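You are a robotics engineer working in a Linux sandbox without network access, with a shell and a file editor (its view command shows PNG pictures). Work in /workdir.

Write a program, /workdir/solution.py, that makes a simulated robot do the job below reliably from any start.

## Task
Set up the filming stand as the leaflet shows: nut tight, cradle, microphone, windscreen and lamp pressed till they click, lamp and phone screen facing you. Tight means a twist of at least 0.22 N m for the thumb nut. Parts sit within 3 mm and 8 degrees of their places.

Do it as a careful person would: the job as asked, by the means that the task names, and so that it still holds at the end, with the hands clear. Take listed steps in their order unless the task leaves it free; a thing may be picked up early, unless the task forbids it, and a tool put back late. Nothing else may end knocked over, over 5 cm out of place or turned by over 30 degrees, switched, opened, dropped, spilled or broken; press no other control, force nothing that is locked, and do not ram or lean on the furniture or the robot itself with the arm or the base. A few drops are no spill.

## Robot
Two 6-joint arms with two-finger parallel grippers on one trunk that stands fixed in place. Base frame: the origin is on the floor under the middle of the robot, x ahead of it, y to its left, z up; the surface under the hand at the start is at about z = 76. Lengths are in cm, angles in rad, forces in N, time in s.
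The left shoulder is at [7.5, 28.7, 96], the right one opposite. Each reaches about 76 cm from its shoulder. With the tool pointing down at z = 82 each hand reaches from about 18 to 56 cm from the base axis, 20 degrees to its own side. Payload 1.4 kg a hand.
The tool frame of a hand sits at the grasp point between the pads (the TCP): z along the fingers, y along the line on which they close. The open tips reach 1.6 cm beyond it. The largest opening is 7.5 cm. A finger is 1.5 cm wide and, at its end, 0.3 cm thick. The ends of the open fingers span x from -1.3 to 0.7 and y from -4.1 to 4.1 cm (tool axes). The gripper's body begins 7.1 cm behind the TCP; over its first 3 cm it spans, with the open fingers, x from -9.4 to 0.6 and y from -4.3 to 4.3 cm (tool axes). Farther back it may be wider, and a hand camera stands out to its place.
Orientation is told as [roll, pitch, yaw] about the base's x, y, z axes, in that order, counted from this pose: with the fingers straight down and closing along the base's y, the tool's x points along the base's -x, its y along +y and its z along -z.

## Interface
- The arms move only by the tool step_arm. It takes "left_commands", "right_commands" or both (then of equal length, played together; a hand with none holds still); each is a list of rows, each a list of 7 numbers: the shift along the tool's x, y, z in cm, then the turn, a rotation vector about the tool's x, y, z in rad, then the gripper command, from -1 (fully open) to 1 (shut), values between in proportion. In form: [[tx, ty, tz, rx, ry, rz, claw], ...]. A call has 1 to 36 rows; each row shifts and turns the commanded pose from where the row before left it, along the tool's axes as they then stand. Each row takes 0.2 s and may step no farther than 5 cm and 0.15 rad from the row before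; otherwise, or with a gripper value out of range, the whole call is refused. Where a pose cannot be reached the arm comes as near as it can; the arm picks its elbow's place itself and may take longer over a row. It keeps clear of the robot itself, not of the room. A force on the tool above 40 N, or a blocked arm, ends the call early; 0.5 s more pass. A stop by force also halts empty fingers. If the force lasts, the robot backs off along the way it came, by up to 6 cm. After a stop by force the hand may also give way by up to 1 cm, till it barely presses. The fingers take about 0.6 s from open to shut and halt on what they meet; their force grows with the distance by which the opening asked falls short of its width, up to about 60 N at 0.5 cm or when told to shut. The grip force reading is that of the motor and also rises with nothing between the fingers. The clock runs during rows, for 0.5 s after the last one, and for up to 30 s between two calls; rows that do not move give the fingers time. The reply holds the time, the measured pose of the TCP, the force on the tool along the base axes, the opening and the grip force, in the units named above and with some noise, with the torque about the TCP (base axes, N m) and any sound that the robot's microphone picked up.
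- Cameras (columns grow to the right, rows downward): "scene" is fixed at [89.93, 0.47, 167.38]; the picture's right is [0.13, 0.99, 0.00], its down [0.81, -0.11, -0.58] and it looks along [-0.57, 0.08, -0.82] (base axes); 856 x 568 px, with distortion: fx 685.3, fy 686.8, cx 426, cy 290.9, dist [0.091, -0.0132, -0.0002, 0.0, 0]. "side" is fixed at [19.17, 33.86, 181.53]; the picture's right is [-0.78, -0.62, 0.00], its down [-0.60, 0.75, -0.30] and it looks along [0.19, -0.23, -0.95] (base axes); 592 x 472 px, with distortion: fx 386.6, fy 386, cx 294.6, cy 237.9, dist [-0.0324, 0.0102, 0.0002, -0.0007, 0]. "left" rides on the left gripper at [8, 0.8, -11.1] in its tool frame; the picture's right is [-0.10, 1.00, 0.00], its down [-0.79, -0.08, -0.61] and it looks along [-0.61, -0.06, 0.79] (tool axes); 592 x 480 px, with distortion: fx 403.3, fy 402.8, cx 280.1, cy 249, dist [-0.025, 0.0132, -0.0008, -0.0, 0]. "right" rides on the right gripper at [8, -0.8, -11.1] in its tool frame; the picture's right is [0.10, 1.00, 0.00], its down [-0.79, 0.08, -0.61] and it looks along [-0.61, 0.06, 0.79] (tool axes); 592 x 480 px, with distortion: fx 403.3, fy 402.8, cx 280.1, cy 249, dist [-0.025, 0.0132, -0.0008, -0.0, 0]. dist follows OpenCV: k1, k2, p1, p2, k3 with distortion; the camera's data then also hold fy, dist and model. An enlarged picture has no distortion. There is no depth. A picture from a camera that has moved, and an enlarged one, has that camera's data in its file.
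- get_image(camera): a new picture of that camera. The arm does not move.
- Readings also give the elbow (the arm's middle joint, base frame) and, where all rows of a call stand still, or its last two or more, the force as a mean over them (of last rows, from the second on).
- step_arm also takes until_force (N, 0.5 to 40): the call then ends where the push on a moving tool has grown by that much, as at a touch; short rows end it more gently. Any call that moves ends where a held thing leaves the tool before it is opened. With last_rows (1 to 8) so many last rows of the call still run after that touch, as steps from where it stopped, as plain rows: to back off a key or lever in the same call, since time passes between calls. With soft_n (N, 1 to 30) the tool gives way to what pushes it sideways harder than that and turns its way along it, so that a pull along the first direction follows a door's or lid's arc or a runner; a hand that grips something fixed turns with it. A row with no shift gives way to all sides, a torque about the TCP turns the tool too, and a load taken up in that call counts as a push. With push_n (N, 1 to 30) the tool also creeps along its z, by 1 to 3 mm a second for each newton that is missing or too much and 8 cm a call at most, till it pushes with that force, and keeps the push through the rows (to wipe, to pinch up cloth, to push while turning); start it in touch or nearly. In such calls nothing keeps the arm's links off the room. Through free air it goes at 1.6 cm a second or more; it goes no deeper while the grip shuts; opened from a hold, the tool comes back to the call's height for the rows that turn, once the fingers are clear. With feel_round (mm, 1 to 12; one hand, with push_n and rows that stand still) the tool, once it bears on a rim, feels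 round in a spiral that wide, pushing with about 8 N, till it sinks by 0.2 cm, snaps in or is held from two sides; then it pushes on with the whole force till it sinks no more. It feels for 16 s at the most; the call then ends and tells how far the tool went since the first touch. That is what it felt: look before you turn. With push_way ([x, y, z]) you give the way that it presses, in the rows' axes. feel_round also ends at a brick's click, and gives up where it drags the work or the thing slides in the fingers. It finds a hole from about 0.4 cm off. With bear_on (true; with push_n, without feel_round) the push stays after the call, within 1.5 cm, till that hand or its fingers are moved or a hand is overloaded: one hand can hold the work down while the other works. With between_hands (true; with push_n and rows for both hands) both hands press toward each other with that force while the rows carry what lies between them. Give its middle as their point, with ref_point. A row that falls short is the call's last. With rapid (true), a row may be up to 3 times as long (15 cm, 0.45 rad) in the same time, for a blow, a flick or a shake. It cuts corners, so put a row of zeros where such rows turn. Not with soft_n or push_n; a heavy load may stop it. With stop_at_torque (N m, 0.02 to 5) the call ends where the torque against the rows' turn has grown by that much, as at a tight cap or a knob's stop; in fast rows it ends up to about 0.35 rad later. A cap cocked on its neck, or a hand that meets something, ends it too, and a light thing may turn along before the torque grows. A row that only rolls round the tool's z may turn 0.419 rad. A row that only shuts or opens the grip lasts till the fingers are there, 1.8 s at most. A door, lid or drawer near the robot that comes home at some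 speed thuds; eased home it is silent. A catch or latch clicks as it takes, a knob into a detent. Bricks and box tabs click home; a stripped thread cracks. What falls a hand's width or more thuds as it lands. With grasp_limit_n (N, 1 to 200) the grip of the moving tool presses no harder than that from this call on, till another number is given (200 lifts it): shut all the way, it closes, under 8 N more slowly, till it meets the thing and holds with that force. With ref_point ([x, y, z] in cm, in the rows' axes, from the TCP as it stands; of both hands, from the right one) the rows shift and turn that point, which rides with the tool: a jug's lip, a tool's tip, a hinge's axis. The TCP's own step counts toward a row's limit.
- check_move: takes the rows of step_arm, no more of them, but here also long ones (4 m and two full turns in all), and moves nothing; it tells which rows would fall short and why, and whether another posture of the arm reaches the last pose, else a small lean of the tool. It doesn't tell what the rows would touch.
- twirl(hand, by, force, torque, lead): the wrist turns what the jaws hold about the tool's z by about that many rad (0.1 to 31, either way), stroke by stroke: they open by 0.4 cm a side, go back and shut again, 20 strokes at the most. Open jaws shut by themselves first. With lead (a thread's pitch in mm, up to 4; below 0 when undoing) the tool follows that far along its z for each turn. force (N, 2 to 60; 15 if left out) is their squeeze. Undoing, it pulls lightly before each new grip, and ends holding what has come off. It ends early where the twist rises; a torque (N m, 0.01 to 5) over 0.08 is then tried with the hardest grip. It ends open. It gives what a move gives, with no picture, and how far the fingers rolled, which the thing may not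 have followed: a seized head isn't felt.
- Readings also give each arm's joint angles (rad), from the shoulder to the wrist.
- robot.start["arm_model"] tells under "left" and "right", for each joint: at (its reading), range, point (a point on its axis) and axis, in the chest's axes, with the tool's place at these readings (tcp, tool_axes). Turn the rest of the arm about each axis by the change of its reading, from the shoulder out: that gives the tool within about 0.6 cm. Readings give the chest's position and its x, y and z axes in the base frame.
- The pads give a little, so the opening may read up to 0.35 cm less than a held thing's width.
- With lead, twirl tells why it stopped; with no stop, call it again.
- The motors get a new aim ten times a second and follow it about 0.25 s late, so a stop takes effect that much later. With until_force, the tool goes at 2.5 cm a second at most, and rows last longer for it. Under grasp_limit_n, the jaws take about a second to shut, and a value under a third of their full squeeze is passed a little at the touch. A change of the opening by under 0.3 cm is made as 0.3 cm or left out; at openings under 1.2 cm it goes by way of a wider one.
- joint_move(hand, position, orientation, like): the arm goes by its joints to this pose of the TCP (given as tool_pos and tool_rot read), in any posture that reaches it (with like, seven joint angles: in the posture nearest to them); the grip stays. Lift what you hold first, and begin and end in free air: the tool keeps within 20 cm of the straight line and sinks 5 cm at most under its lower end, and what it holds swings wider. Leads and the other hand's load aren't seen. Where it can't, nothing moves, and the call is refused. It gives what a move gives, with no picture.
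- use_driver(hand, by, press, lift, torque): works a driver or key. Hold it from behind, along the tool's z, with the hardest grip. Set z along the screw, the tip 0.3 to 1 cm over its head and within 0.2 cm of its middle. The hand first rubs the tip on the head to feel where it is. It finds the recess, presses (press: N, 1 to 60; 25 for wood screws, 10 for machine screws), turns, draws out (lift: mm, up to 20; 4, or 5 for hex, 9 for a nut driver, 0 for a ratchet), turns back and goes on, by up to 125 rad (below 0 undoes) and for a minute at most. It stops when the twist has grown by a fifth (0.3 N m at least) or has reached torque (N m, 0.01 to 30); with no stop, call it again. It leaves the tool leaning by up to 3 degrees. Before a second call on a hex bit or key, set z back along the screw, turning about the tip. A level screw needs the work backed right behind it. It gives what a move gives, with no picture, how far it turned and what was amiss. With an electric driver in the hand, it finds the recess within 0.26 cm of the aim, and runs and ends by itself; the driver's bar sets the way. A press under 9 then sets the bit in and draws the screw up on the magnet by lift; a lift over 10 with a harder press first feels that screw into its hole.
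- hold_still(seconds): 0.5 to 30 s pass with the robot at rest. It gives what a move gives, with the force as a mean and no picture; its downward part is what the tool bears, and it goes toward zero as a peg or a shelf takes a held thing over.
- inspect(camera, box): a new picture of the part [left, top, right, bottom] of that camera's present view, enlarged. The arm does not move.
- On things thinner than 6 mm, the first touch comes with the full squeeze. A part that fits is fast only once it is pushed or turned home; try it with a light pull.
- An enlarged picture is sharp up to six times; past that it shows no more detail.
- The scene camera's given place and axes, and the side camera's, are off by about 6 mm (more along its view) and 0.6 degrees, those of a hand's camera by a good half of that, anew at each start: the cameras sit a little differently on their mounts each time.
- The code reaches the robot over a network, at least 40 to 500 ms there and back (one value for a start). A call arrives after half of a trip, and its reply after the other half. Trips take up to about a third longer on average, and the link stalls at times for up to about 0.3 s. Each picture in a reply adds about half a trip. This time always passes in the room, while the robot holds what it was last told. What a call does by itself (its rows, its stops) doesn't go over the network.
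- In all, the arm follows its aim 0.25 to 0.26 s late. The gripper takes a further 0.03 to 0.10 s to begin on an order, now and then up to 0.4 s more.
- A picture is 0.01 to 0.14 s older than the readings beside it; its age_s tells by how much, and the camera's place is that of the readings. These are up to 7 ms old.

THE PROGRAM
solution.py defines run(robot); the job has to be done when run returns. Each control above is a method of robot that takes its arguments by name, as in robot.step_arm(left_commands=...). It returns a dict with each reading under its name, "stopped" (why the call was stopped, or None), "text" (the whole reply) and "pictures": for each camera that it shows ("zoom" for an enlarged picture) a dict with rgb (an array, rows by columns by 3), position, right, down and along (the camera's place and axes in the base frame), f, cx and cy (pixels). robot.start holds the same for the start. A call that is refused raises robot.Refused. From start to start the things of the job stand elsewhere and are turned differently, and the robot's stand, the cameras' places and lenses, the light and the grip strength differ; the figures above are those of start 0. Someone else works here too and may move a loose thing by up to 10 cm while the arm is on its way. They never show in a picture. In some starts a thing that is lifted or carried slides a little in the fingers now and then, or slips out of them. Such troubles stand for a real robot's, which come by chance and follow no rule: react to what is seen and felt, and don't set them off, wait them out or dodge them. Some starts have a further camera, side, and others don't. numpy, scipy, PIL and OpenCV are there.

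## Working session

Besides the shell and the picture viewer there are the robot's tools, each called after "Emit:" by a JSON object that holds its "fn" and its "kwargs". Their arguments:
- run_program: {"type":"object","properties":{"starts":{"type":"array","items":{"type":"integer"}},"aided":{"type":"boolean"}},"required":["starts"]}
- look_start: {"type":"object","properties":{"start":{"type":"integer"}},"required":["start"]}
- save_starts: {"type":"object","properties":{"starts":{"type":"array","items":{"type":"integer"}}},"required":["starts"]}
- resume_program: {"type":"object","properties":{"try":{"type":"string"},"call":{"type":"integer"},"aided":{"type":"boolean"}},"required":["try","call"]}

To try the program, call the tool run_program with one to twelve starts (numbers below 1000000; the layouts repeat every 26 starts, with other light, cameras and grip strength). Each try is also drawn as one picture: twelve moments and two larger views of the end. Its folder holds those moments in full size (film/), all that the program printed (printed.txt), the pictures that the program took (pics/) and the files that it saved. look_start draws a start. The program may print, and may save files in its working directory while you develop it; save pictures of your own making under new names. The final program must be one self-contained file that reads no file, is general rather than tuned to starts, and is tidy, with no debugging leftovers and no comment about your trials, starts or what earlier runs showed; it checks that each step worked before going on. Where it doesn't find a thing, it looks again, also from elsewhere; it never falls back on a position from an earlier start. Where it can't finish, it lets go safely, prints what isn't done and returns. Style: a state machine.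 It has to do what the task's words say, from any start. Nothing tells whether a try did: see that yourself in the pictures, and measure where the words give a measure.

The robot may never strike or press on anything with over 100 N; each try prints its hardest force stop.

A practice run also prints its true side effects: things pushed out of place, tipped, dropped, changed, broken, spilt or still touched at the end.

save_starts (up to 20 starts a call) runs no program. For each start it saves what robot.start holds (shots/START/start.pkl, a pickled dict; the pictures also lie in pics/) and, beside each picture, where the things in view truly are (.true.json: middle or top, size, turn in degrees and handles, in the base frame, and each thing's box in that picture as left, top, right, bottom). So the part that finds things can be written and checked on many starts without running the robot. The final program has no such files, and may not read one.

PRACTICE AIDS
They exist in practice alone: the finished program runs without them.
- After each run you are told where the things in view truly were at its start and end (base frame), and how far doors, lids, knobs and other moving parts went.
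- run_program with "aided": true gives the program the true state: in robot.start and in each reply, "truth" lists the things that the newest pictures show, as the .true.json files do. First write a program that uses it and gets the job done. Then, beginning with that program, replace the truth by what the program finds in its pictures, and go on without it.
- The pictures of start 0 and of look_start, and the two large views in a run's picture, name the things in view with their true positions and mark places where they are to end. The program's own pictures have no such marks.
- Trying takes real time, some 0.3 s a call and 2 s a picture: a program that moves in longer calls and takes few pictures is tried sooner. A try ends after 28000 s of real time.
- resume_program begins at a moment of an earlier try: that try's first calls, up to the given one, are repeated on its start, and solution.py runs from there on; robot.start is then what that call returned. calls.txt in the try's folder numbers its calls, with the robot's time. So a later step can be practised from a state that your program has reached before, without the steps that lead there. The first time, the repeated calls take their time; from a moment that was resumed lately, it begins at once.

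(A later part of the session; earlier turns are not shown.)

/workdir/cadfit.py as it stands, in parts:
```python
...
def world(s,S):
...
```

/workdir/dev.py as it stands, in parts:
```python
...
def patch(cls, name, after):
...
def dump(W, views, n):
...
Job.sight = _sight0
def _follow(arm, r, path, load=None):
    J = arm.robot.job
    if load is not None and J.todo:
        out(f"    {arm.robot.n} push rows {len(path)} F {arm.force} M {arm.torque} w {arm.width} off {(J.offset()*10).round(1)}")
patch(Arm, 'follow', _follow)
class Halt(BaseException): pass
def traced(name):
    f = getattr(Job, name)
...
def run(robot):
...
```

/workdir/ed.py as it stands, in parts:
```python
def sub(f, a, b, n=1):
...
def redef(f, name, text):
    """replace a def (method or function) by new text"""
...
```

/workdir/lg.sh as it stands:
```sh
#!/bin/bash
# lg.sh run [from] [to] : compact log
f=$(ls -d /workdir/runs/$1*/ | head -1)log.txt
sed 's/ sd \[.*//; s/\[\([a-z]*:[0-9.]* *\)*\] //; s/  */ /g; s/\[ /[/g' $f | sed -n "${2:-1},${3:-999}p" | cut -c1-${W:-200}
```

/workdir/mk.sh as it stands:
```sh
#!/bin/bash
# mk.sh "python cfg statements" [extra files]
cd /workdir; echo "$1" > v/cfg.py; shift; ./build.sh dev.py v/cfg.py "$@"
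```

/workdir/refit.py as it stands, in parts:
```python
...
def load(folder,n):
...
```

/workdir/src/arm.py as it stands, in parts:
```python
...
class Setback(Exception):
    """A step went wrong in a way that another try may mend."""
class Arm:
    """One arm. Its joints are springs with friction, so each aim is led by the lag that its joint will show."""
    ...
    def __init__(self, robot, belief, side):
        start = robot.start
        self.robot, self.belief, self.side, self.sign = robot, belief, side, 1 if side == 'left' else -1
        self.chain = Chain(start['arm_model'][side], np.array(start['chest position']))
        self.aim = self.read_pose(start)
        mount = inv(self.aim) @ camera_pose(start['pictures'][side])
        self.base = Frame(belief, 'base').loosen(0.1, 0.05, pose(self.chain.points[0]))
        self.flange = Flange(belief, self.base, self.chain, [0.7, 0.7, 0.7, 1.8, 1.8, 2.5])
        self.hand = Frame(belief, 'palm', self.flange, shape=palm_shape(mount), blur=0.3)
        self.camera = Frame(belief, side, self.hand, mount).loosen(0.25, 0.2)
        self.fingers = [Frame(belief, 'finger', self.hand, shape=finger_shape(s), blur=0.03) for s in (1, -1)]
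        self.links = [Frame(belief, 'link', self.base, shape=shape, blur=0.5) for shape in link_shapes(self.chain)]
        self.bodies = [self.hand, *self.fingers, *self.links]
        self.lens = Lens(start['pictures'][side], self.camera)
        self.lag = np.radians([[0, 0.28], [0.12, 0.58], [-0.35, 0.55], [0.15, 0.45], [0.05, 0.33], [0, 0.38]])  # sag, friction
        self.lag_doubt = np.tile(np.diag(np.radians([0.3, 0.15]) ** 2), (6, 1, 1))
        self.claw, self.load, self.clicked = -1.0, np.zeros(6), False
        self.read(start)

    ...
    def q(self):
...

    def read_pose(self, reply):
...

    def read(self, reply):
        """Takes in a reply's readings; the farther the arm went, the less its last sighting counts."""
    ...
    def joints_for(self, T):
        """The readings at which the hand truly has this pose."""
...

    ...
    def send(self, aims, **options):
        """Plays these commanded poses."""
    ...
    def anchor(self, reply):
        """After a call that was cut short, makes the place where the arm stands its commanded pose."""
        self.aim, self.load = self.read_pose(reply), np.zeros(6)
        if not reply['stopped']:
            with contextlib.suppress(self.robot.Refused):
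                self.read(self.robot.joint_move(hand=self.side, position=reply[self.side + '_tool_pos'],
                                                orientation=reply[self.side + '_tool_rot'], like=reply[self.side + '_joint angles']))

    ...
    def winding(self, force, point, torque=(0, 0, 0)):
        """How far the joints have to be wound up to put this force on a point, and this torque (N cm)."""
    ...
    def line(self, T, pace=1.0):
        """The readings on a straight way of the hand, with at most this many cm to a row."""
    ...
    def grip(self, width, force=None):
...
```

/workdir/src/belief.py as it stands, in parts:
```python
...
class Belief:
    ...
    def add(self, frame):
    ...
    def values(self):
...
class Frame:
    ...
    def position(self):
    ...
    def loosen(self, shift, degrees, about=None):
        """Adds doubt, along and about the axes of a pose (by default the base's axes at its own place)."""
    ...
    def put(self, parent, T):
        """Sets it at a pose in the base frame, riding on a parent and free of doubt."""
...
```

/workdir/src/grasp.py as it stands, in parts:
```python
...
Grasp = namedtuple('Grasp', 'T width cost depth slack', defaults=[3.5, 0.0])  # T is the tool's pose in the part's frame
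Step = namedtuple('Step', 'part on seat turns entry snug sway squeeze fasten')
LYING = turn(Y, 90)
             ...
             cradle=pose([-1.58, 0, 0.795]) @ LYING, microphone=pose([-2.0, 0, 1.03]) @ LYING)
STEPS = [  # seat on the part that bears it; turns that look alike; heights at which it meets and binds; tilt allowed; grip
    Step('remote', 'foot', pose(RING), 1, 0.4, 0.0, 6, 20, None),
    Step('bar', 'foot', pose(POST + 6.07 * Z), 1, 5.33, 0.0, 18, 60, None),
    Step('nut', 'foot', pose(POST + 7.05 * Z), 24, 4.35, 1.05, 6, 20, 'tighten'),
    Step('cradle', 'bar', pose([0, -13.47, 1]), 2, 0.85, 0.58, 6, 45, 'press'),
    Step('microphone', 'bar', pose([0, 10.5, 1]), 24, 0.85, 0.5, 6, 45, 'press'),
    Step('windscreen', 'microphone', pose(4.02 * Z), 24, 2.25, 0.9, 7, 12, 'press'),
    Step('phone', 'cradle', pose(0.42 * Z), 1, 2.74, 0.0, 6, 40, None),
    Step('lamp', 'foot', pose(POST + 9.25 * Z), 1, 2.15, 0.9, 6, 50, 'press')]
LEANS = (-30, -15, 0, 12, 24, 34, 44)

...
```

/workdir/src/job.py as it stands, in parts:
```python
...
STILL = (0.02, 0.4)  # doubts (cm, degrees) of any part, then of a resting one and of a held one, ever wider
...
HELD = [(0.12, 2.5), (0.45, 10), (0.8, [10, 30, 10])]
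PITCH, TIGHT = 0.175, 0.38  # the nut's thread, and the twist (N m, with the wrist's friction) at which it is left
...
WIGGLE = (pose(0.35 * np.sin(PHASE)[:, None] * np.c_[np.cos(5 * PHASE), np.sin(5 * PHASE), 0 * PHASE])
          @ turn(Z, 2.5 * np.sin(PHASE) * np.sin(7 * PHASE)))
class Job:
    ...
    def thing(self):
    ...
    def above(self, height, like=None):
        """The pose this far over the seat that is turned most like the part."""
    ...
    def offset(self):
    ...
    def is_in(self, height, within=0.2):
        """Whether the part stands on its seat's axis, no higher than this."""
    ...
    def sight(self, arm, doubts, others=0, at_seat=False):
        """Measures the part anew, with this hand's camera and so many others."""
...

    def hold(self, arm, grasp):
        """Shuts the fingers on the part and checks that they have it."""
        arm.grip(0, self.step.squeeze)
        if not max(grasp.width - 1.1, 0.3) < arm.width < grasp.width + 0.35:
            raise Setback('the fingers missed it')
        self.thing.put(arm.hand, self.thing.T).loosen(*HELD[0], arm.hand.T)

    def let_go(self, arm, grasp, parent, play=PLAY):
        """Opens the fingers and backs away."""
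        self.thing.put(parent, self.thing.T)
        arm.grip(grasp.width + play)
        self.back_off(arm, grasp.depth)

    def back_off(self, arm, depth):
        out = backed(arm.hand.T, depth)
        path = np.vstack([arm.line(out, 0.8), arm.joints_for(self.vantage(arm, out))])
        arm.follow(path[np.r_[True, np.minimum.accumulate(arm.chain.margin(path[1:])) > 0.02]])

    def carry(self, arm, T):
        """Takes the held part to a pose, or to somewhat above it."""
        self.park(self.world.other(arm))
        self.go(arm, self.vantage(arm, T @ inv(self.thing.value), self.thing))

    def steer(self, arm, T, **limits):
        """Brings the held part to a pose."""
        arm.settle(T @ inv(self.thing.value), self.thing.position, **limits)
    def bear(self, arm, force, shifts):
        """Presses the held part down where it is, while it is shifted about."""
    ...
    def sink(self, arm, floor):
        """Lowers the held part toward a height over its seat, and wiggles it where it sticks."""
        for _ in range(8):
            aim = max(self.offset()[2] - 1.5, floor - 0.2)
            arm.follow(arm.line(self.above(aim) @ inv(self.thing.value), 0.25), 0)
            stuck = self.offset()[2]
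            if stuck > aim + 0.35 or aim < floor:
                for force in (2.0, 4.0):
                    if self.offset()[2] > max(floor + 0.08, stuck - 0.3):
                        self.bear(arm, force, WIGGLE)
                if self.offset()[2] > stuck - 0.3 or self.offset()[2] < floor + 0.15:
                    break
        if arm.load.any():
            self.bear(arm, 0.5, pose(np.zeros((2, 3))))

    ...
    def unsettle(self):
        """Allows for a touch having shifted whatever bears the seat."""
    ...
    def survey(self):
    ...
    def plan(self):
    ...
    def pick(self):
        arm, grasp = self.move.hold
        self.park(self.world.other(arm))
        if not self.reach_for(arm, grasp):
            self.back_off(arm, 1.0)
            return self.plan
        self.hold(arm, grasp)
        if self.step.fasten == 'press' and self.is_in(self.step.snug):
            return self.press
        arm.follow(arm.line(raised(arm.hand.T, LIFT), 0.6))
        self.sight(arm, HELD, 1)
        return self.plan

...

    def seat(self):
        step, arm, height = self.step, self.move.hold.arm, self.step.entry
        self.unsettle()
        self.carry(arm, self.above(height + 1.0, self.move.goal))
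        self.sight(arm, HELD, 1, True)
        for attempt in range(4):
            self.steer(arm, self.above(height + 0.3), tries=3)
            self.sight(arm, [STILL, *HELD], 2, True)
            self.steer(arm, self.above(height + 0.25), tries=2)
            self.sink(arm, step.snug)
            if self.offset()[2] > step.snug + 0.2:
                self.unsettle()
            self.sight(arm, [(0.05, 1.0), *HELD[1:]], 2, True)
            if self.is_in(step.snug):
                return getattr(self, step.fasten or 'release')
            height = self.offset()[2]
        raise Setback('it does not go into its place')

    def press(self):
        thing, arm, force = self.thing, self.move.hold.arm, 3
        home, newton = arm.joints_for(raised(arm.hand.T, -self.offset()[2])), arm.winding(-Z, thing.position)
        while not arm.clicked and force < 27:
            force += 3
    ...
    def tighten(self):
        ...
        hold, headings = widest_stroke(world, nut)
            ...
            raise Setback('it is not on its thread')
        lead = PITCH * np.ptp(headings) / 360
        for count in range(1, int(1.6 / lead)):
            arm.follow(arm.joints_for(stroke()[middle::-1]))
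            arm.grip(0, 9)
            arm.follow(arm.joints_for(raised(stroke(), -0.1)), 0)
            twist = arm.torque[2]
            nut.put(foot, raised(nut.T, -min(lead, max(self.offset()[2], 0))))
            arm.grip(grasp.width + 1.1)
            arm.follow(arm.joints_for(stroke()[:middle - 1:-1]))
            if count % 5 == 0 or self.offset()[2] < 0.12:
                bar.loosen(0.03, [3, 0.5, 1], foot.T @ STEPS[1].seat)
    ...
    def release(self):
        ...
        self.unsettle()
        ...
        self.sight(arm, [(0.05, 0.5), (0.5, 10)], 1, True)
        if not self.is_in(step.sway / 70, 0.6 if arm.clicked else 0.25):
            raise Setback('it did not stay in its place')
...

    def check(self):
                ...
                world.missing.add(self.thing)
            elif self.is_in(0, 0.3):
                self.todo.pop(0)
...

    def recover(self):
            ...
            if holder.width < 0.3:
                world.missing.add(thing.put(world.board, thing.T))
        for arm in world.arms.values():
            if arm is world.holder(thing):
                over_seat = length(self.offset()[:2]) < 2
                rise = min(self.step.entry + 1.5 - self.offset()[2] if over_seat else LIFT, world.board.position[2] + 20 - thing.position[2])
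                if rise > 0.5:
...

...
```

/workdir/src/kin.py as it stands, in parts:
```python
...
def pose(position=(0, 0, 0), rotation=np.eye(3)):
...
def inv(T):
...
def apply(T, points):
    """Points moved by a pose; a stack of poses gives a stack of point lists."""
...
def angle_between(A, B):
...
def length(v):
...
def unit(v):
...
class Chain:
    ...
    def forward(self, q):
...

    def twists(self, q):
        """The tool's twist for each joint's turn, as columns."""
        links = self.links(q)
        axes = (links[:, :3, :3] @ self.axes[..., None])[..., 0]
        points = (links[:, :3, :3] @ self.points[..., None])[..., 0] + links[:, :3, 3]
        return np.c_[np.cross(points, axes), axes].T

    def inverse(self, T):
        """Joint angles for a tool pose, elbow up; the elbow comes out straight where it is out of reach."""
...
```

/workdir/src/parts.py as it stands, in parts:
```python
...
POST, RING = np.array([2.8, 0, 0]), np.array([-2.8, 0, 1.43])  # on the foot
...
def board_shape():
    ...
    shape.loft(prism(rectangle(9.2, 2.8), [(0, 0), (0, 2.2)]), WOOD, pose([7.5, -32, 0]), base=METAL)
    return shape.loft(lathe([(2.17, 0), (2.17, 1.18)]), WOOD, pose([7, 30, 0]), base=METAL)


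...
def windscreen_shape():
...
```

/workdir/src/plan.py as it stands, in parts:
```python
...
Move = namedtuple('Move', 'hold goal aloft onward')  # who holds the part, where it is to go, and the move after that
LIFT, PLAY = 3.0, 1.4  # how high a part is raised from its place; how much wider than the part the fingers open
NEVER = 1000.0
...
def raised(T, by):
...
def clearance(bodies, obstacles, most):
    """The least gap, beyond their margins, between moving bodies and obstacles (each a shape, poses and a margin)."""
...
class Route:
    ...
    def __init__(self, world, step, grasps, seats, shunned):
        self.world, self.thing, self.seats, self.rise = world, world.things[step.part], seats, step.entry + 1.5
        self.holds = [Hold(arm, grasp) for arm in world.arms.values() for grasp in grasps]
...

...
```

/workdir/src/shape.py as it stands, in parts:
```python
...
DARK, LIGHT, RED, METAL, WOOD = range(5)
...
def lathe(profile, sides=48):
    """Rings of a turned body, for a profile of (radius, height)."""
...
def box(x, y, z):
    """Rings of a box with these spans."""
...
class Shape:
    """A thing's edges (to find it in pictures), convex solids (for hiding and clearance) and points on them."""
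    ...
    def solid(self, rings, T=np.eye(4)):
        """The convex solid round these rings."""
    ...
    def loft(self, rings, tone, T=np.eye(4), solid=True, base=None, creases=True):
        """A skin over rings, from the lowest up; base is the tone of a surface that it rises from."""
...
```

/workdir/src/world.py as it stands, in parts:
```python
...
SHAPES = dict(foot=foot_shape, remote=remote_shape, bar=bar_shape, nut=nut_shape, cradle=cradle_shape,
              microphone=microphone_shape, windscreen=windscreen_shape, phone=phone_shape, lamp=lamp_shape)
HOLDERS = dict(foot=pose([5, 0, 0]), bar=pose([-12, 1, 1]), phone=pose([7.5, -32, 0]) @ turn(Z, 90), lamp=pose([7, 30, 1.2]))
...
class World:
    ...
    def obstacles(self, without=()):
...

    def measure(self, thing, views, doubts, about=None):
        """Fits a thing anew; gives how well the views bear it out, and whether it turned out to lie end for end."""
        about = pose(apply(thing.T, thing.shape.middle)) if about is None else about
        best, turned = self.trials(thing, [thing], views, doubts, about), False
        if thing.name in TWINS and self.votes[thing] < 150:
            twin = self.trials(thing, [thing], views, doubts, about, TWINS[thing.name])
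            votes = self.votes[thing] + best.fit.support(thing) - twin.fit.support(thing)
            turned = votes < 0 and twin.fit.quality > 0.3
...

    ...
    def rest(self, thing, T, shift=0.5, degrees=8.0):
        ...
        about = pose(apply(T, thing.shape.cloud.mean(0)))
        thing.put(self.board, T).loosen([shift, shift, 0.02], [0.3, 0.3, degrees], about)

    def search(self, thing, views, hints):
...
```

```bash
cd /workdir && cat > v/e1.py <<'EOF'
from ed import *
redef('src/kin.py','twists','''    def twists(self, q):
        """The tool's twist for each joint's turn, as columns."""
        links = self.links(q)
        axes = (links[..., :3, :3] @ self.axes[..., None])[..., 0]
        points = (links[..., :3, :3] @ self.points[..., None])[..., 0] + links[..., :3, 3]
        return np.concatenate([np.cross(points, axes), axes], -1).swapaxes(-1, -2)
''')
sub('src/arm.py',"self.claw, self.load, self.clicked = -1.0, np.zeros(6), False",
 "self.claw, self.load, self.clicked = -1.0, np.zeros(6), False\n        self.weight, self.centre = 0.0, np.zeros(3)  # of what the hand bears")
redef('src/arm.py','follow','''    def droop(self, q):
        """How far the joints give for each newton that the hand bears."""
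        wrench = np.concatenate(np.broadcast_arrays(Z, np.cross(apply(self.chain.forward(q), self.centre), Z)), -1)
        return (wrench[..., None, :] @ self.chain.twists(q))[..., 0, :] / self.STIFFNESS

    def take_weight(self, weight, centre):
        """Winds the joints up for a weight at a point, or unwinds them, so that the hand stays where it is."""
        change, self.centre = weight - self.weight, apply(inv(self.hand.T), centre)
        given = change * self.droop(self.q)
        if abs(change) > 0.6:
            self.follow([self.q] * 3, np.outer([1 / 3, 2 / 3, 1], given))
            self.load = np.zeros(6)
        self.weight = weight
        self.belief.covariance[self.flange.slot, self.flange.slot] += np.diag(0.3 * given) ** 2
        self.lag_doubt[:, 0, 0] += (0.2 * given) ** 2

    def follow(self, path, load=None):
        """Follows a path of readings; load is how far the joints are to be wound up against a contact."""
        (sag, friction), droops = self.lag.T, self.weight * self.droop(np.array([self.q, *path]))
        before, anchor, last = self.q, self.q, self.chain.inverse(self.aim)
        lead, commands = np.clip(last - self.q - sag - droops[0] - self.load, -friction - 0.004, friction + 0.004), []
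        for target, droop, wound in zip(path, droops[1:], np.broadcast_to(0 if load is None else load, np.shape(path))):
            way = np.sign(target - anchor) * (np.abs(target - anchor) > 0.0006)
            least = np.where(np.abs(target - before) < 0.006, np.maximum(friction, way * lead), friction)
            lead, anchor = np.where(way, way * least, lead), np.where(way, target, anchor)
            command = target + sag + droop + lead + wound
            command = np.clip(command, self.chain.limits[:, 0] + 0.01, self.chain.limits[:, 1] - 0.01)
            A, B = self.chain.forward(np.array([last, command]))
            pieces = 1 + int(max(length(A[:3, 3] - B[:3, 3]) / 4.5, angle_between(A, B) / 7.8))
            commands.extend(np.linspace(last, command, pieces + 1)[1:])
            last = command
        unloaded, self.load = load is None and not self.load.any(), wound
        self.send(self.chain.forward(np.array(commands + [last])))
        if unloaded:
            for j in np.flatnonzero((np.abs(anchor - before) > 0.008) & (lead * (anchor - before) > 0)):
                row = np.array([1, np.sign(lead[j])])
                gain = self.lag_doubt[j] @ row / (row @ self.lag_doubt[j] @ row + 0.002 ** 2)
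                self.lag[j] += gain * np.clip(last[j] - self.q[j] - droop[j] - row @ self.lag[j], -0.02, 0.02)
                self.lag_doubt[j] -= np.outer(gain, row @ self.lag_doubt[j])
            self.lag[:, 1] = np.clip(self.lag[:, 1], 0.002, 0.025)
''')
sub('src/parts.py','''    return shape.loft(lathe([(2.17, 0), (2.17, 1.18)]), WOOD, pose([7, 30, 0]), base=METAL)''',
'''    shape.solid(box((-0.5, 0.5), (-0.5, 0.5), (1.18, 3.4)), pose([7, 30, 0]))
    return shape.loft(lathe([(2.17, 0), (2.17, 1.18)]), WOOD, pose([7, 30, 0]), base=METAL)''')
redef('src/parts.py','windscreen_shape','''def windscreen_shape(squash=np.zeros(3)):
    """The foam, shrunk along a way by that vector's length."""
    rings = lathe([(1.5, 0), (1.7, 0.3), (1.7, 2.19), (1.55, 3.1), (1.09, 3.77), (0.05, 4.0)])
    return Shape().loft(rings - ((rings - 2 * Z) @ unit(squash))[..., None] * squash, RED)
''')
sub('src/world.py','''        about = pose(apply(thing.T, thing.shape.middle)) if about is None else about
''','''        about = pose(apply(thing.T, thing.shape.middle)) if about is None else about
        if thing.name == 'windscreen':
            holder = self.holder(thing)
            thing.shape = windscreen_shape(thing.value[1, :3] * np.clip(0.96 - holder.width / 3.4, 0, 0.5) if holder else np.zeros(3))
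''')
EOF
PYTHONPATH=. python3 v/e1.py && cat tools.py | head -30 && ./mk.sh "pass" && ls runs/029_start5*/sights | sort -n | tail -22 | tr '\n' ' '; grep "see windscreen" runs/029_start5*/log.txt | cut -c1-150 | head -12; python3 refit.py 029_start5 341 344 346 2>&1 | cut -c1-170
```

```text
import pickle,json,glob,os,sys,time
ORDER='head kin shape parts hand grasp belief vision arm world plan job'.split()
for _f in ORDER:
    if os.path.exists(f'/workdir/src/{_f}.py'): exec(compile(open(f'/workdir/src/{_f}.py').read(),f'src/{_f}.py','exec'))
np.set_printoptions(precision=2,suppress=True,linewidth=170)
def overlay(view,bodies,others=(),scale=1,flip=False,gamma=0.7):
    im=cv2.resize((255*(np.clip(view.rgb,0,255)/255)**gamma).astype(np.uint8)[:,:,::-1],None,fx=scale,fy=scale,interpolation=cv2.INTER_CUBIC).copy()
    for b in bodies:
        o=Outline(view,b,others or bodies,4.0)
        if len(o)<2: continue
        o.place().candidates(4); g,t=o.misfit(1.8)
        for p,tt in zip(o.uv,t):
            u,v=np.round((p+.5)*scale-.5).astype(int); im[v:v+2,u:u+2]=(0,255,0) if tt>.35 else (255,0,255)
    return cv2.rotate(im,cv2.ROTATE_180) if flip else im
def sheet(ims,path,cols=3,labels=None):
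    h=max(i.shape[0] for i in ims);w=max(i.shape[1] for i in ims)
    M=np.zeros(((len(ims)+cols-1)//cols*h,min(cols,len(ims))*w,3),np.uint8)
    for k,i in enumerate(ims):
        i=i.copy()
        if labels: cv2.putText(i,str(labels[k]),(3,14),cv2.FONT_HERSHEY_SIMPLEX,0.45,(0,255,255),1)
        M[k//cols*h:k//cols*h+i.shape[0],k%cols*w:k%cols*w+i.shape[1]]=i
    cv2.imwrite(path,M)
def truth(s):
    T={}
    for f in glob.glob(f'/workdir/shots/{s}/pics/*.true.json'):
        for t in json.load(open(f))['things']: T[t['name'].split()[-1]]=t
    return T
def start(s): return pickle.load(open(f'/workdir/shots/{s}/start.pkl','rb'))
def Tread(r,h): return pose(r[h+'_tool_pos'],Rotation.from_euler('xyz',r[h+'_tool_rot']).as_matrix()@TOOL_DOWN)
def true_poses(s):
244.pkl 250.pkl 256.pkl 263.pkl 267.pkl 270.pkl 273.pkl 278.pkl 281.pkl 287.pkl 292.pkl 295.pkl 297.pkl 304.pkl 308.pkl 313.pkl 319.pkl 328.pkl 333.pkl 335.pkl 337.pkl 341.pkl   333 see windscreen 0.84 [left:0.67 scene:0.61] togrip [ -7.4   1.5 -83.4]mm [ 0.2  0.9 -0.4]
  335 see windscreen 0.80 [left:0.66] togrip [  2.5   0.8 -38.7]mm [ 0.3 -0.2  0.1]
  337 see windscreen 0.87 [left:0.61] togrip [-0.7 -0.7  0.3]mm [ 0.3 -0.2 -0.2]
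  341 see windscreen 0.39 [left:0.68 scene:0.62] inhand 
  344 see windscreen 0.26 [left:0.68 scene:0.71] inhand [ 0. -0.  0.]mm [-0.  0.  0.] toseat [-1.2 -3.1 54.8]mm [-0.7  0.1 -0.4] sd [1.01 0.65 0.52]
  346 see windscreen 0.30 [left:0.67 scene:0.71] inhand [ 0. -0. -0.]mm [-0.  0.  0.] toseat [-1.2 -3.1 54.8]mm [-0.8  0.1 -0.3] sd [0.97 0.61 0.45]
  349 see windscreen 0.27 [left:0.66 scene:0.71] inhand [-0. -0.  0.]mm [ 0.  0. -0.] toseat [-1.3 -3.  54.9]mm [-0.8  0.1 -0.3] sd [0.98 0.61 0.42]
  351 see windscreen 0.27 [left:0.66 scene:0.71] inhand [ 0. -0. -0.]mm [-0.  0.  0.] toseat [-1.3 -3.  54.9]mm [-0.8  0.1 -0.3] sd [0.96 0.59 0.4 ]
  354 see windscreen 0.28 [left:0.69 scene:0.71] inhand [ 0. -0. -0.]mm [-0.  0.  0.] toseat [-1.3 -3.  54.9]mm [-0.8  0.1 -0.3] sd [0.97 0.6  0.39]
  356 see windscreen 0.27 [left:0.68 scene:0.71] inhand [ 0. -0. -0.]mm [-0.  0.  0.] toseat [-1.2 -3.  54.9]mm [-0.8  0.1 -0.2] sd [0.95 0.59 0.38]
  359 see windscreen 0.25 [left:0.69 scene:0.71] inhand [ 0. -0. -0.]mm [-0. -0.  0.] toseat [-1.2 -3.1 54.9]mm [-0.8  0.1 -0.3] sd [0.96 0.6  0.38]
  361 see windscreen 0.25 [left:0.69 scene:0.72] inhand [ 0. -0. -0.]mm [-0. -0.  0.] toseat [-1.2 -3.1 54.9]mm [-0.8  0.1 -0.3] sd [0.94 0.58 0.37]
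  341 see windscreen 0.87 [left:0.68 scene:0.62] inhand 
Traceback (most recent call last):
  File "/workdir/refit.py", line 16, in <module>
    job,arm,a,k=load(folder,n); job.move=Move(Hold(arm,Grasp(pose(),0,0)),None,0,None)
                ~~~~^^^^^^^^^^
  File "/workdir/refit.py", line 12, in load
    S,n0,side,a,k=pickle.load(open(f'{folder}/sights/{n}.pkl','rb')); job=Job(Replay(folder,n0)); job.world.job=job; restore(job,S); return job,job.world.arms[side],a,k
                              ~~~~^^^^^^^^^^^^^^^^^^^^^^^^^^^^^^^^^
FileNotFoundError: [Errno 2] No such file or directory: 'runs/029_start5/sights/344.pkl'
```

```bash
cd /workdir && cat > v/e2.py <<'EOF'
from ed import *
sub('src/world.py','''        if thing.name == 'windscreen':
            holder = self.holder(thing)
            thing.shape = windscreen_shape(thing.value[1, :3] * np.clip(0.96 - holder.width / 3.4, 0, 0.5) if holder else np.zeros(3))
''','''        self.reshape(thing)
''')
sub('src/world.py','''    def measure(self, thing''','''    def reshape(self, thing):
        """The foam gives in a grip, and springs back."""
        if thing.name == 'windscreen':
            holder = self.holder(thing)
            thing.shape = windscreen_shape(thing.value[1, :3] * (np.clip(0.96 - holder.width / 3.4, 0, 0.5) if holder else 0))

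    def measure(self, thing''')
sub('src/world.py','''        thing.put(self.board, T).loosen([shift, shift, 0.02], [0.3, 0.3, degrees], about)
''','''        self.reshape(thing.put(self.board, T).loosen([shift, shift, 0.02], [0.3, 0.3, degrees], about))
''')
s=open('src/grasp.py').read()
a=s.index("STEPS = ["); b=s.index("LEANS =")
s=s[:a]+'''STEPS = [  # seat on the part that bears it; turns that look alike; heights at which it meets and binds; tilt allowed
    Step('remote', 'foot', pose(RING), 1, 0.4, 0.0, 6, squeeze=20),
    Step('bar', 'foot', pose(POST + 6.07 * Z), 1, 5.33, 0.0, 18, squeeze=60, weight=1.2),
    Step('nut', 'foot', pose(POST + 7.05 * Z), 24, 4.35, 1.05, 6, squeeze=20, fasten='tighten'),
    Step('cradle', 'bar', pose([0, -13.47, 1]), 2, 0.85, 0.58, 6, squeeze=45, fasten='press'),
    Step('microphone', 'bar', pose([0, 10.5, 1]), 24, 0.85, 0.5, 6, squeeze=45, fasten='press'),
    Step('windscreen', 'microphone', pose(4.02 * Z), 24, 2.25, 0.9, 7, squeeze=12, fasten='press'),
    Step('phone', 'cradle', pose(0.42 * Z), 1, 2.74, 0.0, 6, squeeze=40, weight=1.9, lift=4.2),
    Step('lamp', 'foot', pose(POST + 9.25 * Z), 1, 2.15, 0.9, 6, squeeze=50, fasten='press', weight=2.2, lift=4.2)]
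'''+s[b:]
s=s.replace("Step = namedtuple('Step', 'part on seat turns entry snug sway squeeze fasten')","Step = namedtuple('Step', 'part on seat turns entry snug sway squeeze fasten weight lift', defaults=[None, 0.0, 3.0])")
open('src/grasp.py','w').write(s)
sub('src/plan.py',"LIFT, PLAY = 3.0, 1.4  # how high a part is raised from its place; how much wider than the part the fingers open","PLAY = 1.4  # how much wider than a part the fingers open")
sub('src/plan.py',"self.world, self.thing, self.seats, self.rise = world, world.things[step.part], seats, step.entry + 1.5",
 "self.world, self.thing, self.seats = world, world.things[step.part], seats\n        self.lift, self.rise = step.lift, step.entry + 1.5")
sub('src/plan.py',"LIFT","self.lift",0)

J='src/job.py'
redef(J,'is_in','''    def is_in(self, height, least=0.2):
        """Whether the part stands on its seat's axis, no higher than this; the deeper the seat, the more may it seem off."""
        step, (x, y, z) = self.step, self.offset()
        within, tilt = max(least, min((step.entry - step.snug) / 2, 0.5)), angle_between(self.above(0), self.thing.T)
        return math.hypot(x, y) < within and -0.5 < z < height + within and tilt < step.sway + 180 / step.turns * (step.turns > 2)
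''')
redef(J,'hold','''    def hold(self, arm, grasp):
        """Shuts the fingers on the part, checks that they have it and takes its weight."""
        thing, giver = self.thing, self.world.holder(self.thing)
        arm.grip(0, self.step.squeeze)
        if not max(grasp.width - 1.5, 0.3) < arm.width < grasp.width + 0.35:
            raise Setback('the fingers missed it')
        thing.put(arm.hand, thing.T).loosen(*HELD[0], arm.hand.T)
        if giver:
            giver.take_weight(0, apply(thing.T, thing.shape.middle))
        arm.take_weight(self.step.weight, apply(thing.T, thing.shape.middle))

    def draw(self, arm):
        """Lifts the held part clear of where it was, and wiggles it if it sticks."""
        thing, start = self.thing, self.thing.T
        lifts = np.arange(1.0, self.step.lift + 0.1, 0.4)
        room = clearance([(thing.shape, raised(start, lifts), 0.0)], self.world.obstacles([thing, self.world.board]), 1.5)
        lift = lifts[np.argmax(room + 0.01 * lifts)]
        for force in (3, 6, 0):
            arm.follow(arm.line(raised(start, lift) @ inv(thing.value), 0.4))
            risen = thing.position[2] - start[2, 3]
            if risen > lift - 0.9:
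                return
            self.bear(arm, -force, raised(start, risen) @ WIGGLE)
        raise Setback('it is stuck')
''')
redef(J,'let_go','''    def let_go(self, arm, grasp, parent, play=PLAY):
        """Lets the part rest, opens the fingers and backs away."""
        arm.take_weight(0, apply(self.thing.T, self.thing.shape.middle))
        self.thing.put(parent, self.thing.T)
        arm.grip(grasp.width + play)
        self.back_off(arm, grasp.depth)
''')
redef(J,'bear','''    def bear(self, arm, force, poses):
        """Presses the held part down while it is led through these poses."""
        arm.follow(arm.joints_for(poses @ inv(self.thing.value)), arm.winding(-force * Z, self.thing.position))
''')
sub(J,"self.bear(arm, force, WIGGLE)","self.bear(arm, force, self.above(self.offset()[2]) @ WIGGLE)")
sub(J,"self.bear(arm, 0.5, pose(np.zeros((2, 3))))","self.bear(arm, 0.5, np.array([self.above(self.offset()[2])] * 2))")
sub(J,"        arm.follow(arm.line(raised(arm.hand.T, LIFT), 0.6))\n        self.sight(arm, HELD, 1)","        self.draw(arm)\n        self.sight(arm, HELD, 1)")
redef(J,'seat','''    def seat(self):
        step, arm, height = self.step, self.move.hold.arm, self.step.entry
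        self.unsettle()
        self.carry(arm, self.above(height + 1.0, self.move.goal))
        self.sight(arm, HELD, 1, True)
        for _ in range(5):
            self.steer(arm, self.above(height + 0.3), tries=3)
            self.sight(arm, [STILL, *HELD], 2, True)
            self.steer(arm, self.above(height + 0.25), tries=2)
            if length(self.offset()[:2]) < 0.4:
                self.sink(arm, step.snug)
                if self.offset()[2] > step.snug + 0.2:
                    self.unsettle()
                self.sight(arm, [(0.05, 1.0), *HELD[1:]], 2, True)
            if self.is_in(step.snug):
                return getattr(self, step.fasten or 'release')
            height = min(self.offset()[2], step.entry)
            if length(self.offset()[:2]) > 0.45:
                height = step.entry
                arm.follow(arm.line(raised(arm.hand.T, max(height + 0.7 - self.offset()[2], 0.3)), 0.4))
        raise Setback('it does not go into its place')
''')
sub(J,'''        lead = PITCH * np.ptp(headings) / 360
        for count in range(1, int(1.6 / lead)):
            arm.follow(arm.joints_for(stroke()[middle::-1]))
''','''        lead = PITCH * np.ptp(headings) / 360

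        def swing_back(to):
            at = max(angle_between(stroke(), arm.hand.T).argmin(), to)
            arm.follow(arm.joints_for(stroke()[to:at + 1][::-1]))

        for count in range(1, int(1.6 / lead)):
            swing_back(0)
''')
sub(J,"            arm.follow(arm.joints_for(stroke()[:middle - 1:-1]))\n","            swing_back(middle)\n")
sub(J,"if not self.is_in(step.sway / 70, 0.6 if arm.clicked else 0.25):","if not self.is_in(0.1, 0.6 if arm.clicked else 0.25):")
sub(J,"elif self.is_in(0, 0.3):","elif self.is_in(0, 0.35):")
sub(J,"if over_seat else LIFT, world","if over_seat else 2.0, world")
sub(J,'''                world.missing.add(thing.put(world.board, thing.T))
''','''                world.missing.add(thing.put(world.board, thing.T))
                holder.take_weight(0, holder.hand.position)
''')
sub('src/arm.py',"self.aim, self.load = self.read_pose(reply), np.zeros(6)","self.aim, self.load = self.read_pose(reply), np.zeros(6)")
sub('dev.py','''def _follow(arm, r, path, load=None):
    J = arm.robot.job
''','''def _follow(arm, r, path, load=None):
    J = arm.robot.job
    held = [t for t in J.world.things.values() if t.parent is arm.hand]
    if held: arm_c, arm.centre = arm.centre, apply(held[0].value, held[0].shape.middle)
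    with open('lags.pkl', 'ab') as f: pickle.dump(dict(n=arm.robot.n, side=arm.side, held=held[0].name if held else None, loaded=load is not None, before=arm._before, q=arm.q, target=np.array(path)[-3:], cmd=arm.chain.inverse(arm.aim), droop=arm.droop(arm.q), lag=arm.lag.copy(), F=arm.force, M=arm.torque), f)
    if held: arm.centre = arm_c
''')
sub('dev.py',"patch(Arm, 'follow', _follow)","""_f = Arm.follow
def _follow0(arm, *a, **k):
    arm._before = arm.q; return _f(arm, *a, **k)
Arm.follow = _follow0
patch(Arm, 'follow', _follow)""")
EOF
PYTHONPATH=. python3 v/e2.py && cat > exp.py <<'EOF'
def experiment(job, spy):
    job.survey()
    job.todo = [STEPS[7]]
    job.check = lambda: None
    job.run(job.plan)
EOF
./mk.sh "pass" exp.py && grep -n "LIFT" src/*.py; python3 refit.py 029_start7 $(ls runs/029_start7*/sights | sed 's/.pkl//' | sort -n | awk '$1>=375 && $1<=395' | tr '\n' ' ') 2>&1 | cut -c1-170
```

```text
  386 see windscreen 0.87 [left:0.70 scene:0.66] inhand [1.3 1.  0.5]mm [ 0.2 -0.6 -0.1] toseat [-0.   0.6 50. ]mm [-0.1 -0.3  0.5] sd [0.41 0.41 0.36]
  395 see windscreen 0.87 [left:0.70 scene:0.67 right:0.77] inhand [-2.1  1.2  0.1]mm [-0.8 -0.9  2.8] toseat [ 0.7  0.9 27.4]mm [-0.7 -1.3  2.1] sd [0.25 0.29 0.24]
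```

Emit:
{"fn": "run_program", "kwargs": {"starts": [0,4,6,7]}}

```text
start 0: the program ran to its end; ended at 101 s after 56 calls; force stops 0; side effects: none; picture: runs/030_start0/film.png
truly, at the start (base frame, cm): shutter remote middle [50.0, -29.2, 77.5], turned 6.0 degrees; cross bar middle [30.0, 9.0, 78.4], turned -90.0 degrees; pink phone middle [49.5, -22.0, 84.2], turned 0.0 degrees; thumb nut middle [55.0, -9.8, 77.6], turned 160.0 degrees; phone cradle middle [46.8, -7.5, 77.7], turned 170.0 degrees; microphone middle [42.3, 27.5, 77.9], turned 114.0 degrees; foam windscreen middle [32.3, 38.5, 78.9], turned -63.0 degrees; small ring lamp middle [49.0, 40.0, 87.6], turned -90.0 degrees; filming stand work board middle [42.0, 10.0, 78.0], turned -90.0 degrees; filming stand foot middle [47.0, 10.0, 82.6], turned -90.0 degrees
truly, at the end (base frame, cm): shutter remote middle [50.0, -29.2, 77.5], turned 6.0 degrees; cross bar middle [30.0, 9.0, 78.4], turned -90.0 degrees; pink phone middle [49.5, -22.0, 84.2], turned 0.0 degrees; thumb nut middle [55.0, -9.8, 77.6], turned 160.0 degrees; phone cradle middle [46.8, -7.5, 77.7], turned 170.0 degrees; microphone middle [42.8, 27.8, 78.0], turned 24.0 degrees; foam windscreen middle [32.3, 38.5, 78.9], turned -63.0 degrees; small ring lamp middle [49.8, 10.0, 95.7], turned -90.0 degrees; filming stand foot middle [47.0, 10.0, 82.6], turned -90.0 degrees; filming stand work board middle [42.0, 10.0, 78.0], turned -90.0 degrees; leaflet middle [72.0, 10.0, 89.3], turned -90.0 degrees; dragon t-shirt middle [40.4, -65.4, 80.1], its own corners (two of the hem, then the upper outer ends) [[26.9, -61.0, 76.2], [40.5, -63.6, 76.1], [31.9, -73.0, 76.3], [33.5, -57.6, 76.1]], the middle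 of its top edge [54.4, -66.3, 76.9], 13% lying open
The stand is set up.

start 4: the program ran to its end; ended at 80 s after 43 calls; force stops 0; side effects: none; picture: runs/030_start4/film.png
truly, at the start (base frame, cm): shutter remote middle [45.5, -23.2, 77.5], turned -74.0 degrees; cross bar middle [35.0, 9.0, 78.4], turned -90.0 degrees; pink phone middle [54.5, -22.0, 84.2], turned 0.0 degrees; thumb nut middle [34.9, -16.1, 77.6], turned -174.0 degrees; phone cradle middle [53.9, -15.4, 77.7], turned 62.0 degrees; microphone middle [42.2, 32.5, 77.9], turned 3.0 degrees; foam windscreen middle [38.6, 39.5, 78.9], turned 104.0 degrees; small ring lamp middle [54.0, 40.0, 87.6], turned -90.0 degrees; filming stand work board middle [47.0, 10.0, 78.0], turned -90.0 degrees; filming stand foot middle [52.0, 10.0, 82.6], turned -90.0 degrees
truly, at the end (base frame, cm): shutter remote middle [45.5, -23.2, 77.5], turned -74.0 degrees; cross bar middle [35.0, 9.0, 78.4], turned -90.0 degrees; pink phone middle [54.5, -22.0, 84.2], turned 0.0 degrees; thumb nut middle [34.9, -16.1, 77.6], turned -174.0 degrees; phone cradle middle [53.9, -15.4, 77.7], turned 62.0 degrees; microphone middle [42.2, 32.5, 78.0], turned -2.0 degrees; foam windscreen middle [38.6, 39.5, 78.9], turned 104.0 degrees; small ring lamp middle [54.8, 10.0, 95.7], turned -91.0 degrees; filming stand foot middle [52.0, 10.0, 82.6], turned -90.0 degrees; filming stand work board middle [47.0, 10.0, 78.0], turned -90.0 degrees; leaflet middle [77.0, 10.0, 89.3], turned -90.0 degrees; dragon t-shirt middle [45.4, -65.4, 80.1], its own corners (two of the hem, then the upper outer ends) [[31.9, -61.0, 76.2], [45.5, -63.6, 76.1], [36.9, -73.0, 76.3], [38.5, -57.6, 76.1]],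 the middle of its top edge [59.4, -66.3, 76.9], 13% lying open
The stand is set up.

start 6: the program ran to its end; ended at 99 s after 51 calls; force stops 0; side effects: none; picture: runs/030_start6/film.png
truly, at the start (base frame, cm): shutter remote middle [31.2, -36.6, 77.5], turned -76.0 degrees; cross bar middle [30.0, -6.0, 78.4], turned -90.0 degrees; pink phone middle [49.5, -37.0, 84.2], turned 0.0 degrees; thumb nut middle [29.8, -25.1, 77.6], turned 100.0 degrees; phone cradle middle [53.0, -23.5, 77.7], turned 84.0 degrees; microphone middle [43.9, 11.9, 77.9], turned 79.0 degrees; foam windscreen middle [27.7, 21.7, 78.9], turned -177.0 degrees; small ring lamp middle [49.0, 25.0, 87.6], turned -90.0 degrees; filming stand work board middle [42.0, -5.0, 78.0], turned -90.0 degrees; filming stand foot middle [47.0, -5.0, 82.6], turned -90.0 degrees
truly, at the end (base frame, cm): shutter remote middle [31.2, -36.6, 77.5], turned -76.0 degrees; cross bar middle [30.0, -6.0, 78.4], turned -90.0 degrees; pink phone middle [49.5, -37.0, 84.2], turned 0.0 degrees; thumb nut middle [29.8, -25.1, 77.6], turned 100.0 degrees; phone cradle middle [53.0, -23.5, 77.7], turned 84.0 degrees; microphone middle [44.4, 11.8, 78.0], turned -11.0 degrees; foam windscreen middle [27.7, 21.7, 78.9], turned -177.0 degrees; small ring lamp middle [49.8, -5.0, 95.7], turned -89.0 degrees; filming stand foot middle [47.0, -5.0, 82.6], turned -90.0 degrees; filming stand work board middle [42.0, -5.0, 78.0], turned -90.0 degrees; leaflet middle [72.0, -5.0, 89.3], turned -90.0 degrees
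The stand is set up.

start 7: the program ran to its end; ended at 74 s after 43 calls; force stops 0; side effects: none; picture: runs/030_start7/film.png
truly, at the start (base frame, cm): shutter remote middle [44.6, -29.0, 77.5], turned -147.0 degrees; cross bar middle [35.0, 4.0, 78.4], turned -90.0 degrees; pink phone middle [54.5, -27.0, 84.2], turned 0.0 degrees; thumb nut middle [37.6, -16.4, 77.6], turned 39.0 degrees; phone cradle middle [47.0, -18.3, 77.7], turned -99.0 degrees; microphone middle [39.3, 26.2, 77.9], turned -80.0 degrees; foam windscreen middle [40.4, 31.9, 78.9], turned -109.0 degrees; small ring lamp middle [54.0, 35.0, 87.6], turned -90.0 degrees; filming stand work board middle [47.0, 5.0, 78.0], turned -90.0 degrees; filming stand foot middle [52.0, 5.0, 82.6], turned -90.0 degrees
truly, at the end (base frame, cm): shutter remote middle [44.6, -29.0, 77.5], turned -147.0 degrees; cross bar middle [35.0, 4.0, 78.4], turned -90.0 degrees; pink phone middle [54.5, -27.0, 84.2], turned 0.0 degrees; thumb nut middle [37.6, -16.4, 77.6], turned 39.0 degrees; phone cradle middle [47.0, -18.3, 77.7], turned -99.0 degrees; microphone middle [39.8, 26.3, 78.0], turned 10.0 degrees; foam windscreen middle [40.4, 31.9, 78.9], turned -109.0 degrees; small ring lamp middle [54.8, 5.0, 95.7], turned -89.0 degrees; filming stand foot middle [52.0, 5.0, 82.6], turned -90.0 degrees; filming stand work board middle [47.0, 5.0, 78.0], turned -90.0 degrees; leaflet middle [77.0, 5.0, 89.3], turned -90.0 degrees
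The stand is set up.
```

```bash
cd /workdir && for s in 0 4 6; do W=170 ./lg.sh 030_start$s 3 200 | grep -v "togrip\|^== .* plan"; echo; done
```

```text
 route L2.5[-1.2 -3.5 17.1] [48.9 36.3 95.2] h-18 l80 > [49.7 6.4 103.3] h-18 l80 cost 4.3
== 6 lamp pick clock 15 real 34 cpu 11 mem 323
 11 settle True in 1 err [0.8 -0.5 1.5] 0.5deg margin 0.50
 13 settle True in 1 err [0.3 -0.7 0.7] 0.4deg margin 0.57
 14 settle True in 0 err [-0.4 -0.3 0.3] 0.6deg margin 0.57
 15 grip left 0.0 50 -> 2.29 47.2
 16 push rows 3 F [-3.3 -0.8 0.7] M [-0.04 0.2 0.17] w 2.29 off [-7.6 299.6 -79.6]
 19 see lamp 0.54 inhand 
 route L2.5[-1.6 -3.5 17.1] [49.3 36.1 99.6] h-18 l80 > [49.3 6.4 103.1] h-15 l81 cost 3.9
== 19 lamp seat clock 45 real 68 cpu 14 mem 323
 22 see lamp 0.48 inhand [0.1 1.6 -0.1]mm [0.8 -0.1 0.1] toseat [3.5 2.3 50.7]mm [0.7 -0.5 0.1]
 25 settle False in 3 err [-0.8 1.4 -1.7] 0.7deg margin 0.83
 28 see lamp 0.51 inhand [-0.3 0.1 0. ]mm [0.1 0.2 -0. ] toseat [-0.7 2. 23.2]mm [0.7 0.2 0.3]
 30 settle False in 2 err [-0.6 0.6 -0. ] 0.5deg margin 0.83
 31 push rows 6 F [-0.3 0.8 1.2] M [0.1 0.06 -0.02] w 2.26 off [5.7 -4. 22. ]
 32 push rows 20 F [-1.4 1.3 1.1] M [0.02 0.03 0.04] w 2.26 off [-1.2 -1.3 21.6]
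 33 push rows 20 F [-2.2 0.6 4.1] M [0.27 0.24 0.09] w 2.26 off [-0.8 -0.9 20.8]
 34 push rows 2 F [0.8 0.1 0.2] M [0.07 0.04 -0.03] w 2.26 off [0.6 -0.2 21.8]
 37 see lamp 0.50 inhand [-0.9 0.5 -0. ]mm [0.3 0.3 -0.3] toseat [-0.9 -1.7 22. ]mm [-0.3 0.1 -0.2]
 38 settle True in 1 err [-0. 0.4 -1.5] 0.4deg margin 0.81
 41 see lamp 0.51 inhand [-0.1 -0.2 -0.1]mm [-0. 0.1 0.1] toseat [-0.3 -0.4 22.4]mm [0.1 -0.2 -0.3]
 43 settle True in 2 err [0.3 0.3 1.1] 0.4deg margin 0.81
 44 push rows 6 F [0.6 -0.6 -0.5] M [0.02 0.05 0.03] w 2.26 off [0.3 -0.3 10.9]
 45 push rows 2 F [1. -1.1 0.5] M [-0.04 0.09 -0.03] w 2.26 off [0.5 -0.4 8. ]
 48 see lamp 0.50 inhand [-0.8 -0.2 -0.1]mm [-0. 0.3 -0.1] toseat [-0.2 0.1 7.4]mm [-0.1 0. -0.2]
== 48 lamp press clock 87 real 150 cpu 22 mem 323
 49 push rows 3 F [-1.4 -0.1 7.4] M [0.41 0.36 0.06] w 2.26 off [-2.1 1.6 -1.5]
 >> 50 heard: snap
 50 push rows 3 F [-4.3 2.3 8.2] M [0.37 -0.1 0.01] w 2.26 off [-3.6 0.3 -3.1]
 51 push rows 6 F [0.8 -1.9 1.3] M [0.25 0.23 0.14] w 2.26 off [-1.8 -0.1 -0.1]
== 51 lamp release clock 95 real 164 cpu 22 mem 323
 52 push rows 3 F [1.1 -2.6 1.4] M [0.26 0.06 0.03] w 2.26 off [-2.1 0.5 -0.4]
 56 see lamp 0.52 toseat [0. 0.1 -0.1]mm [0. -0.1 -0.3]
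== 56 end clock 100 real 173 cpu 23 mem 323

 route L2.5[-1.2 -3.5 17.1] [53.1 35.6 95.1] h-19 l80 > [53.3 5.6 103.2] h-19 l80 cost 4.2
== 6 lamp pick clock 15 real 32 cpu 11 mem 326
 11 settle True in 1 err [0.5 0. 1.3] 0.1deg margin 0.53
 13 settle True in 1 err [0.6 0. 1.1] 0.2deg margin 0.59
 14 settle True in 0 err [-0.7 0.4 0.7] 0.3deg margin 0.59
 15 grip left 0.0 50 -> 2.3 53.8
 16 push rows 3 F [-3.5 -1.2 -2. ] M [-0.2 -0.07 0.29] w 2.3 off [-6.4 300.8 -79.5]
 19 see lamp 0.41 inhand 
 route L2.5[-1.5 -3.8 16.9] [53.4 35.4 99.5] h-18 l81 > [53. 5.4 103. ] h-17 l79 cost 3.8
== 19 lamp seat clock 42 real 63 cpu 14 mem 326
 22 see lamp 0.53 inhand [-0.7 6.8 0.3]mm [3.4 0.3 -0.2] toseat [1.2 8.9 55.6]mm [3.8 -0. 0. ]
 25 settle True in 3 err [0.1 -0. -0.5] 0.2deg margin 0.92
 27 see lamp 0.54 inhand [0.1 0.3 -0. ]mm [0.2 0.1 -0. ] toseat [-0.3 -1.3 25.4]mm [0. -0.2 -0.4]
 29 settle True in 2 err [0.1 0.7 -0.5] 0.2deg margin 0.92
 30 push rows 6 F [-3.3 1.1 3.3] M [0.44 0.71 0.16] w 2.27 off [3.5 1. 21.8]
 31 push rows 20 F [0.8 -0.2 -1.4] M [-0.18 -0.23 0.03] w 2.27 off [-1.6 2.5 12.7]
 32 push rows 3 F [1.2 -0.2 -0.5] M [-0.06 0.06 -0.02] w 2.27 off [-1.2 0.4 6. ]
 34 see lamp 0.52 inhand [1.3 -1. -0.4]mm [-0.3 -0.2 -0.7] toseat [0.2 0.7 5.4]mm [-0.2 0. -0.8]
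== 34 lamp press clock 66 real 111 cpu 17 mem 326
 35 push rows 3 F [-0.4 0.5 6. ] M [0.17 0.21 -0.03] w 2.27 off [-1.8 1.5 -0.7]
 36 push rows 3 F [-2.4 1. 8.8] M [0.5 0.23 0.08] w 2.27 off [-1.3 3.5 -1.9]
 >> 37 heard: snap
 37 push rows 3 F [-1.1 0.2 13. ] M [0.72 0.21 0.21] w 2.27 off [-3.7 2. -5.8]
 38 push rows 6 F [-2.3 1.5 0.7] M [0.17 0.1 0.04] w 2.27 off [0.3 -0.7 0.9]
== 38 lamp release clock 75 real 127 cpu 18 mem 326
 39 push rows 3 F [-0.9 0.7 0.2] M [0.14 -0.2 0.04] w 2.27 off [0.1 -0. 0.5]
 43 see lamp 0.58 toseat [-0. -0. 0.3]mm [0. -0. -0.8]
== 43 end clock 80 real 135 cpu 18 mem 326

 route R2.5[-0.6 -1. 18.1] [48.9 23.6 96.1] h30 l90 > [49.7 -6.5 104.2] h30 l90 cost 4.0
== 6 lamp pick clock 15 real 35 cpu 12 mem 328
 13 settle False in 2 err [-0.3 2.4 0.2] 0.2deg margin 0.57
 15 settle True in 1 err [-0.6 0.7 1.5] 0.6deg margin 0.54
 18 settle True in 2 err [-0. 0.5 0.8] 0.4deg margin 0.54
 19 grip right 0.0 50 -> 2.2 45.7
 20 push rows 3 F [-0.7 -1.7 -0.9] M [0.01 0.04 0.03] w 2.2 off [-7. 301.2 -77.8]
 23 see lamp 0.67 inhand 
 route R2.5[-0.6 -0.7 18. ] [49.1 24.1 100.1] h31 l91 > [49.8 -6.1 104. ] h30 l91 cost 3.5
== 23 lamp seat clock 54 real 73 cpu 15 mem 328
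 26 see lamp 0.61 inhand [-0.4 -2.4 -0. ]mm [-1. 0. 0.1] toseat [-1.2 1.8 58.7]mm [0.4 -0.7 0.3]
 29 settle False in 3 err [0.4 -0.8 -0.8] 0.3deg margin 0.58
 32 see lamp 0.60 inhand [-0.1 0.2 0. ]mm [0.1 0.1 -0. ] toseat [1.2 -0.5 24.6]mm [-0.2 0. -0. ]
 34 settle True in 2 err [0.5 0.1 -0.1] 0.2deg margin 0.59
 35 push rows 7 F [-1.3 -0.5 1.6] M [-0.17 0.44 0.03] w 2.2 off [1.2 2.3 19.5]
 36 push rows 20 F [0.2 -0.1 -1.2] M [0.09 -0.34 0.01] w 2.2 off [-4.3 0.7 10.7]
 37 push rows 2 F [-0.5 -0.2 -0.8] M [0.12 0.03 -0.01] w 2.2 off [-1.2 -1.4 6.9]
 40 see lamp 0.58 inhand [1. 1. 0.]mm [0.3 -0.3 0.7] toseat [0.3 -0.4 7.1]mm [0.3 -0.1 0.7]
== 40 lamp press clock 81 real 126 cpu 19 mem 328
 41 push rows 3 F [1.1 0.4 5.4] M [-0.05 0.2 -0.02] w 2.2 off [-1.1 -1. -2.7]
 42 push rows 3 F [3.5 0.9 3.6] M [0.31 -0.53 -0.03] w 2.18 off [-2.4 0.1 -2.9]
 43 push rows 3 F [0.2 -0.6 9.9] M [0.02 -0.17 0.07] w 2.18 off [-3.2 -1.7 -6.4]
 44 push rows 3 F [5.6 2. 10.2] M [0.32 -0.71 -0.08] w 2.18 off [-6.7 -1.4 -9.3]
 >> 45 heard: snap
 45 push rows 3 F [0.7 2.8 11.4] M [0.19 -0.53 -0.18] w 2.2 off [-5.9 -3.4 -10.5]
 46 push rows 6 F [-0.8 0.8 -3.1] M [-0.02 -0.17 -0.01] w 2.2 off [-0.2 -0.5 -0.9]
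== 46 lamp release clock 93 real 152 cpu 19 mem 328
 47 push rows 3 F [-1.5 0.7 -1.7] M [0.07 -0.32 -0.01] w 2.18 off [-0.6 -0.5 -1.2]
 51 see lamp 0.57 toseat [0.3 -0. -0.4]mm [0. -0.2 0.9]
== 51 end clock 98 real 161 cpu 20 mem 328
```

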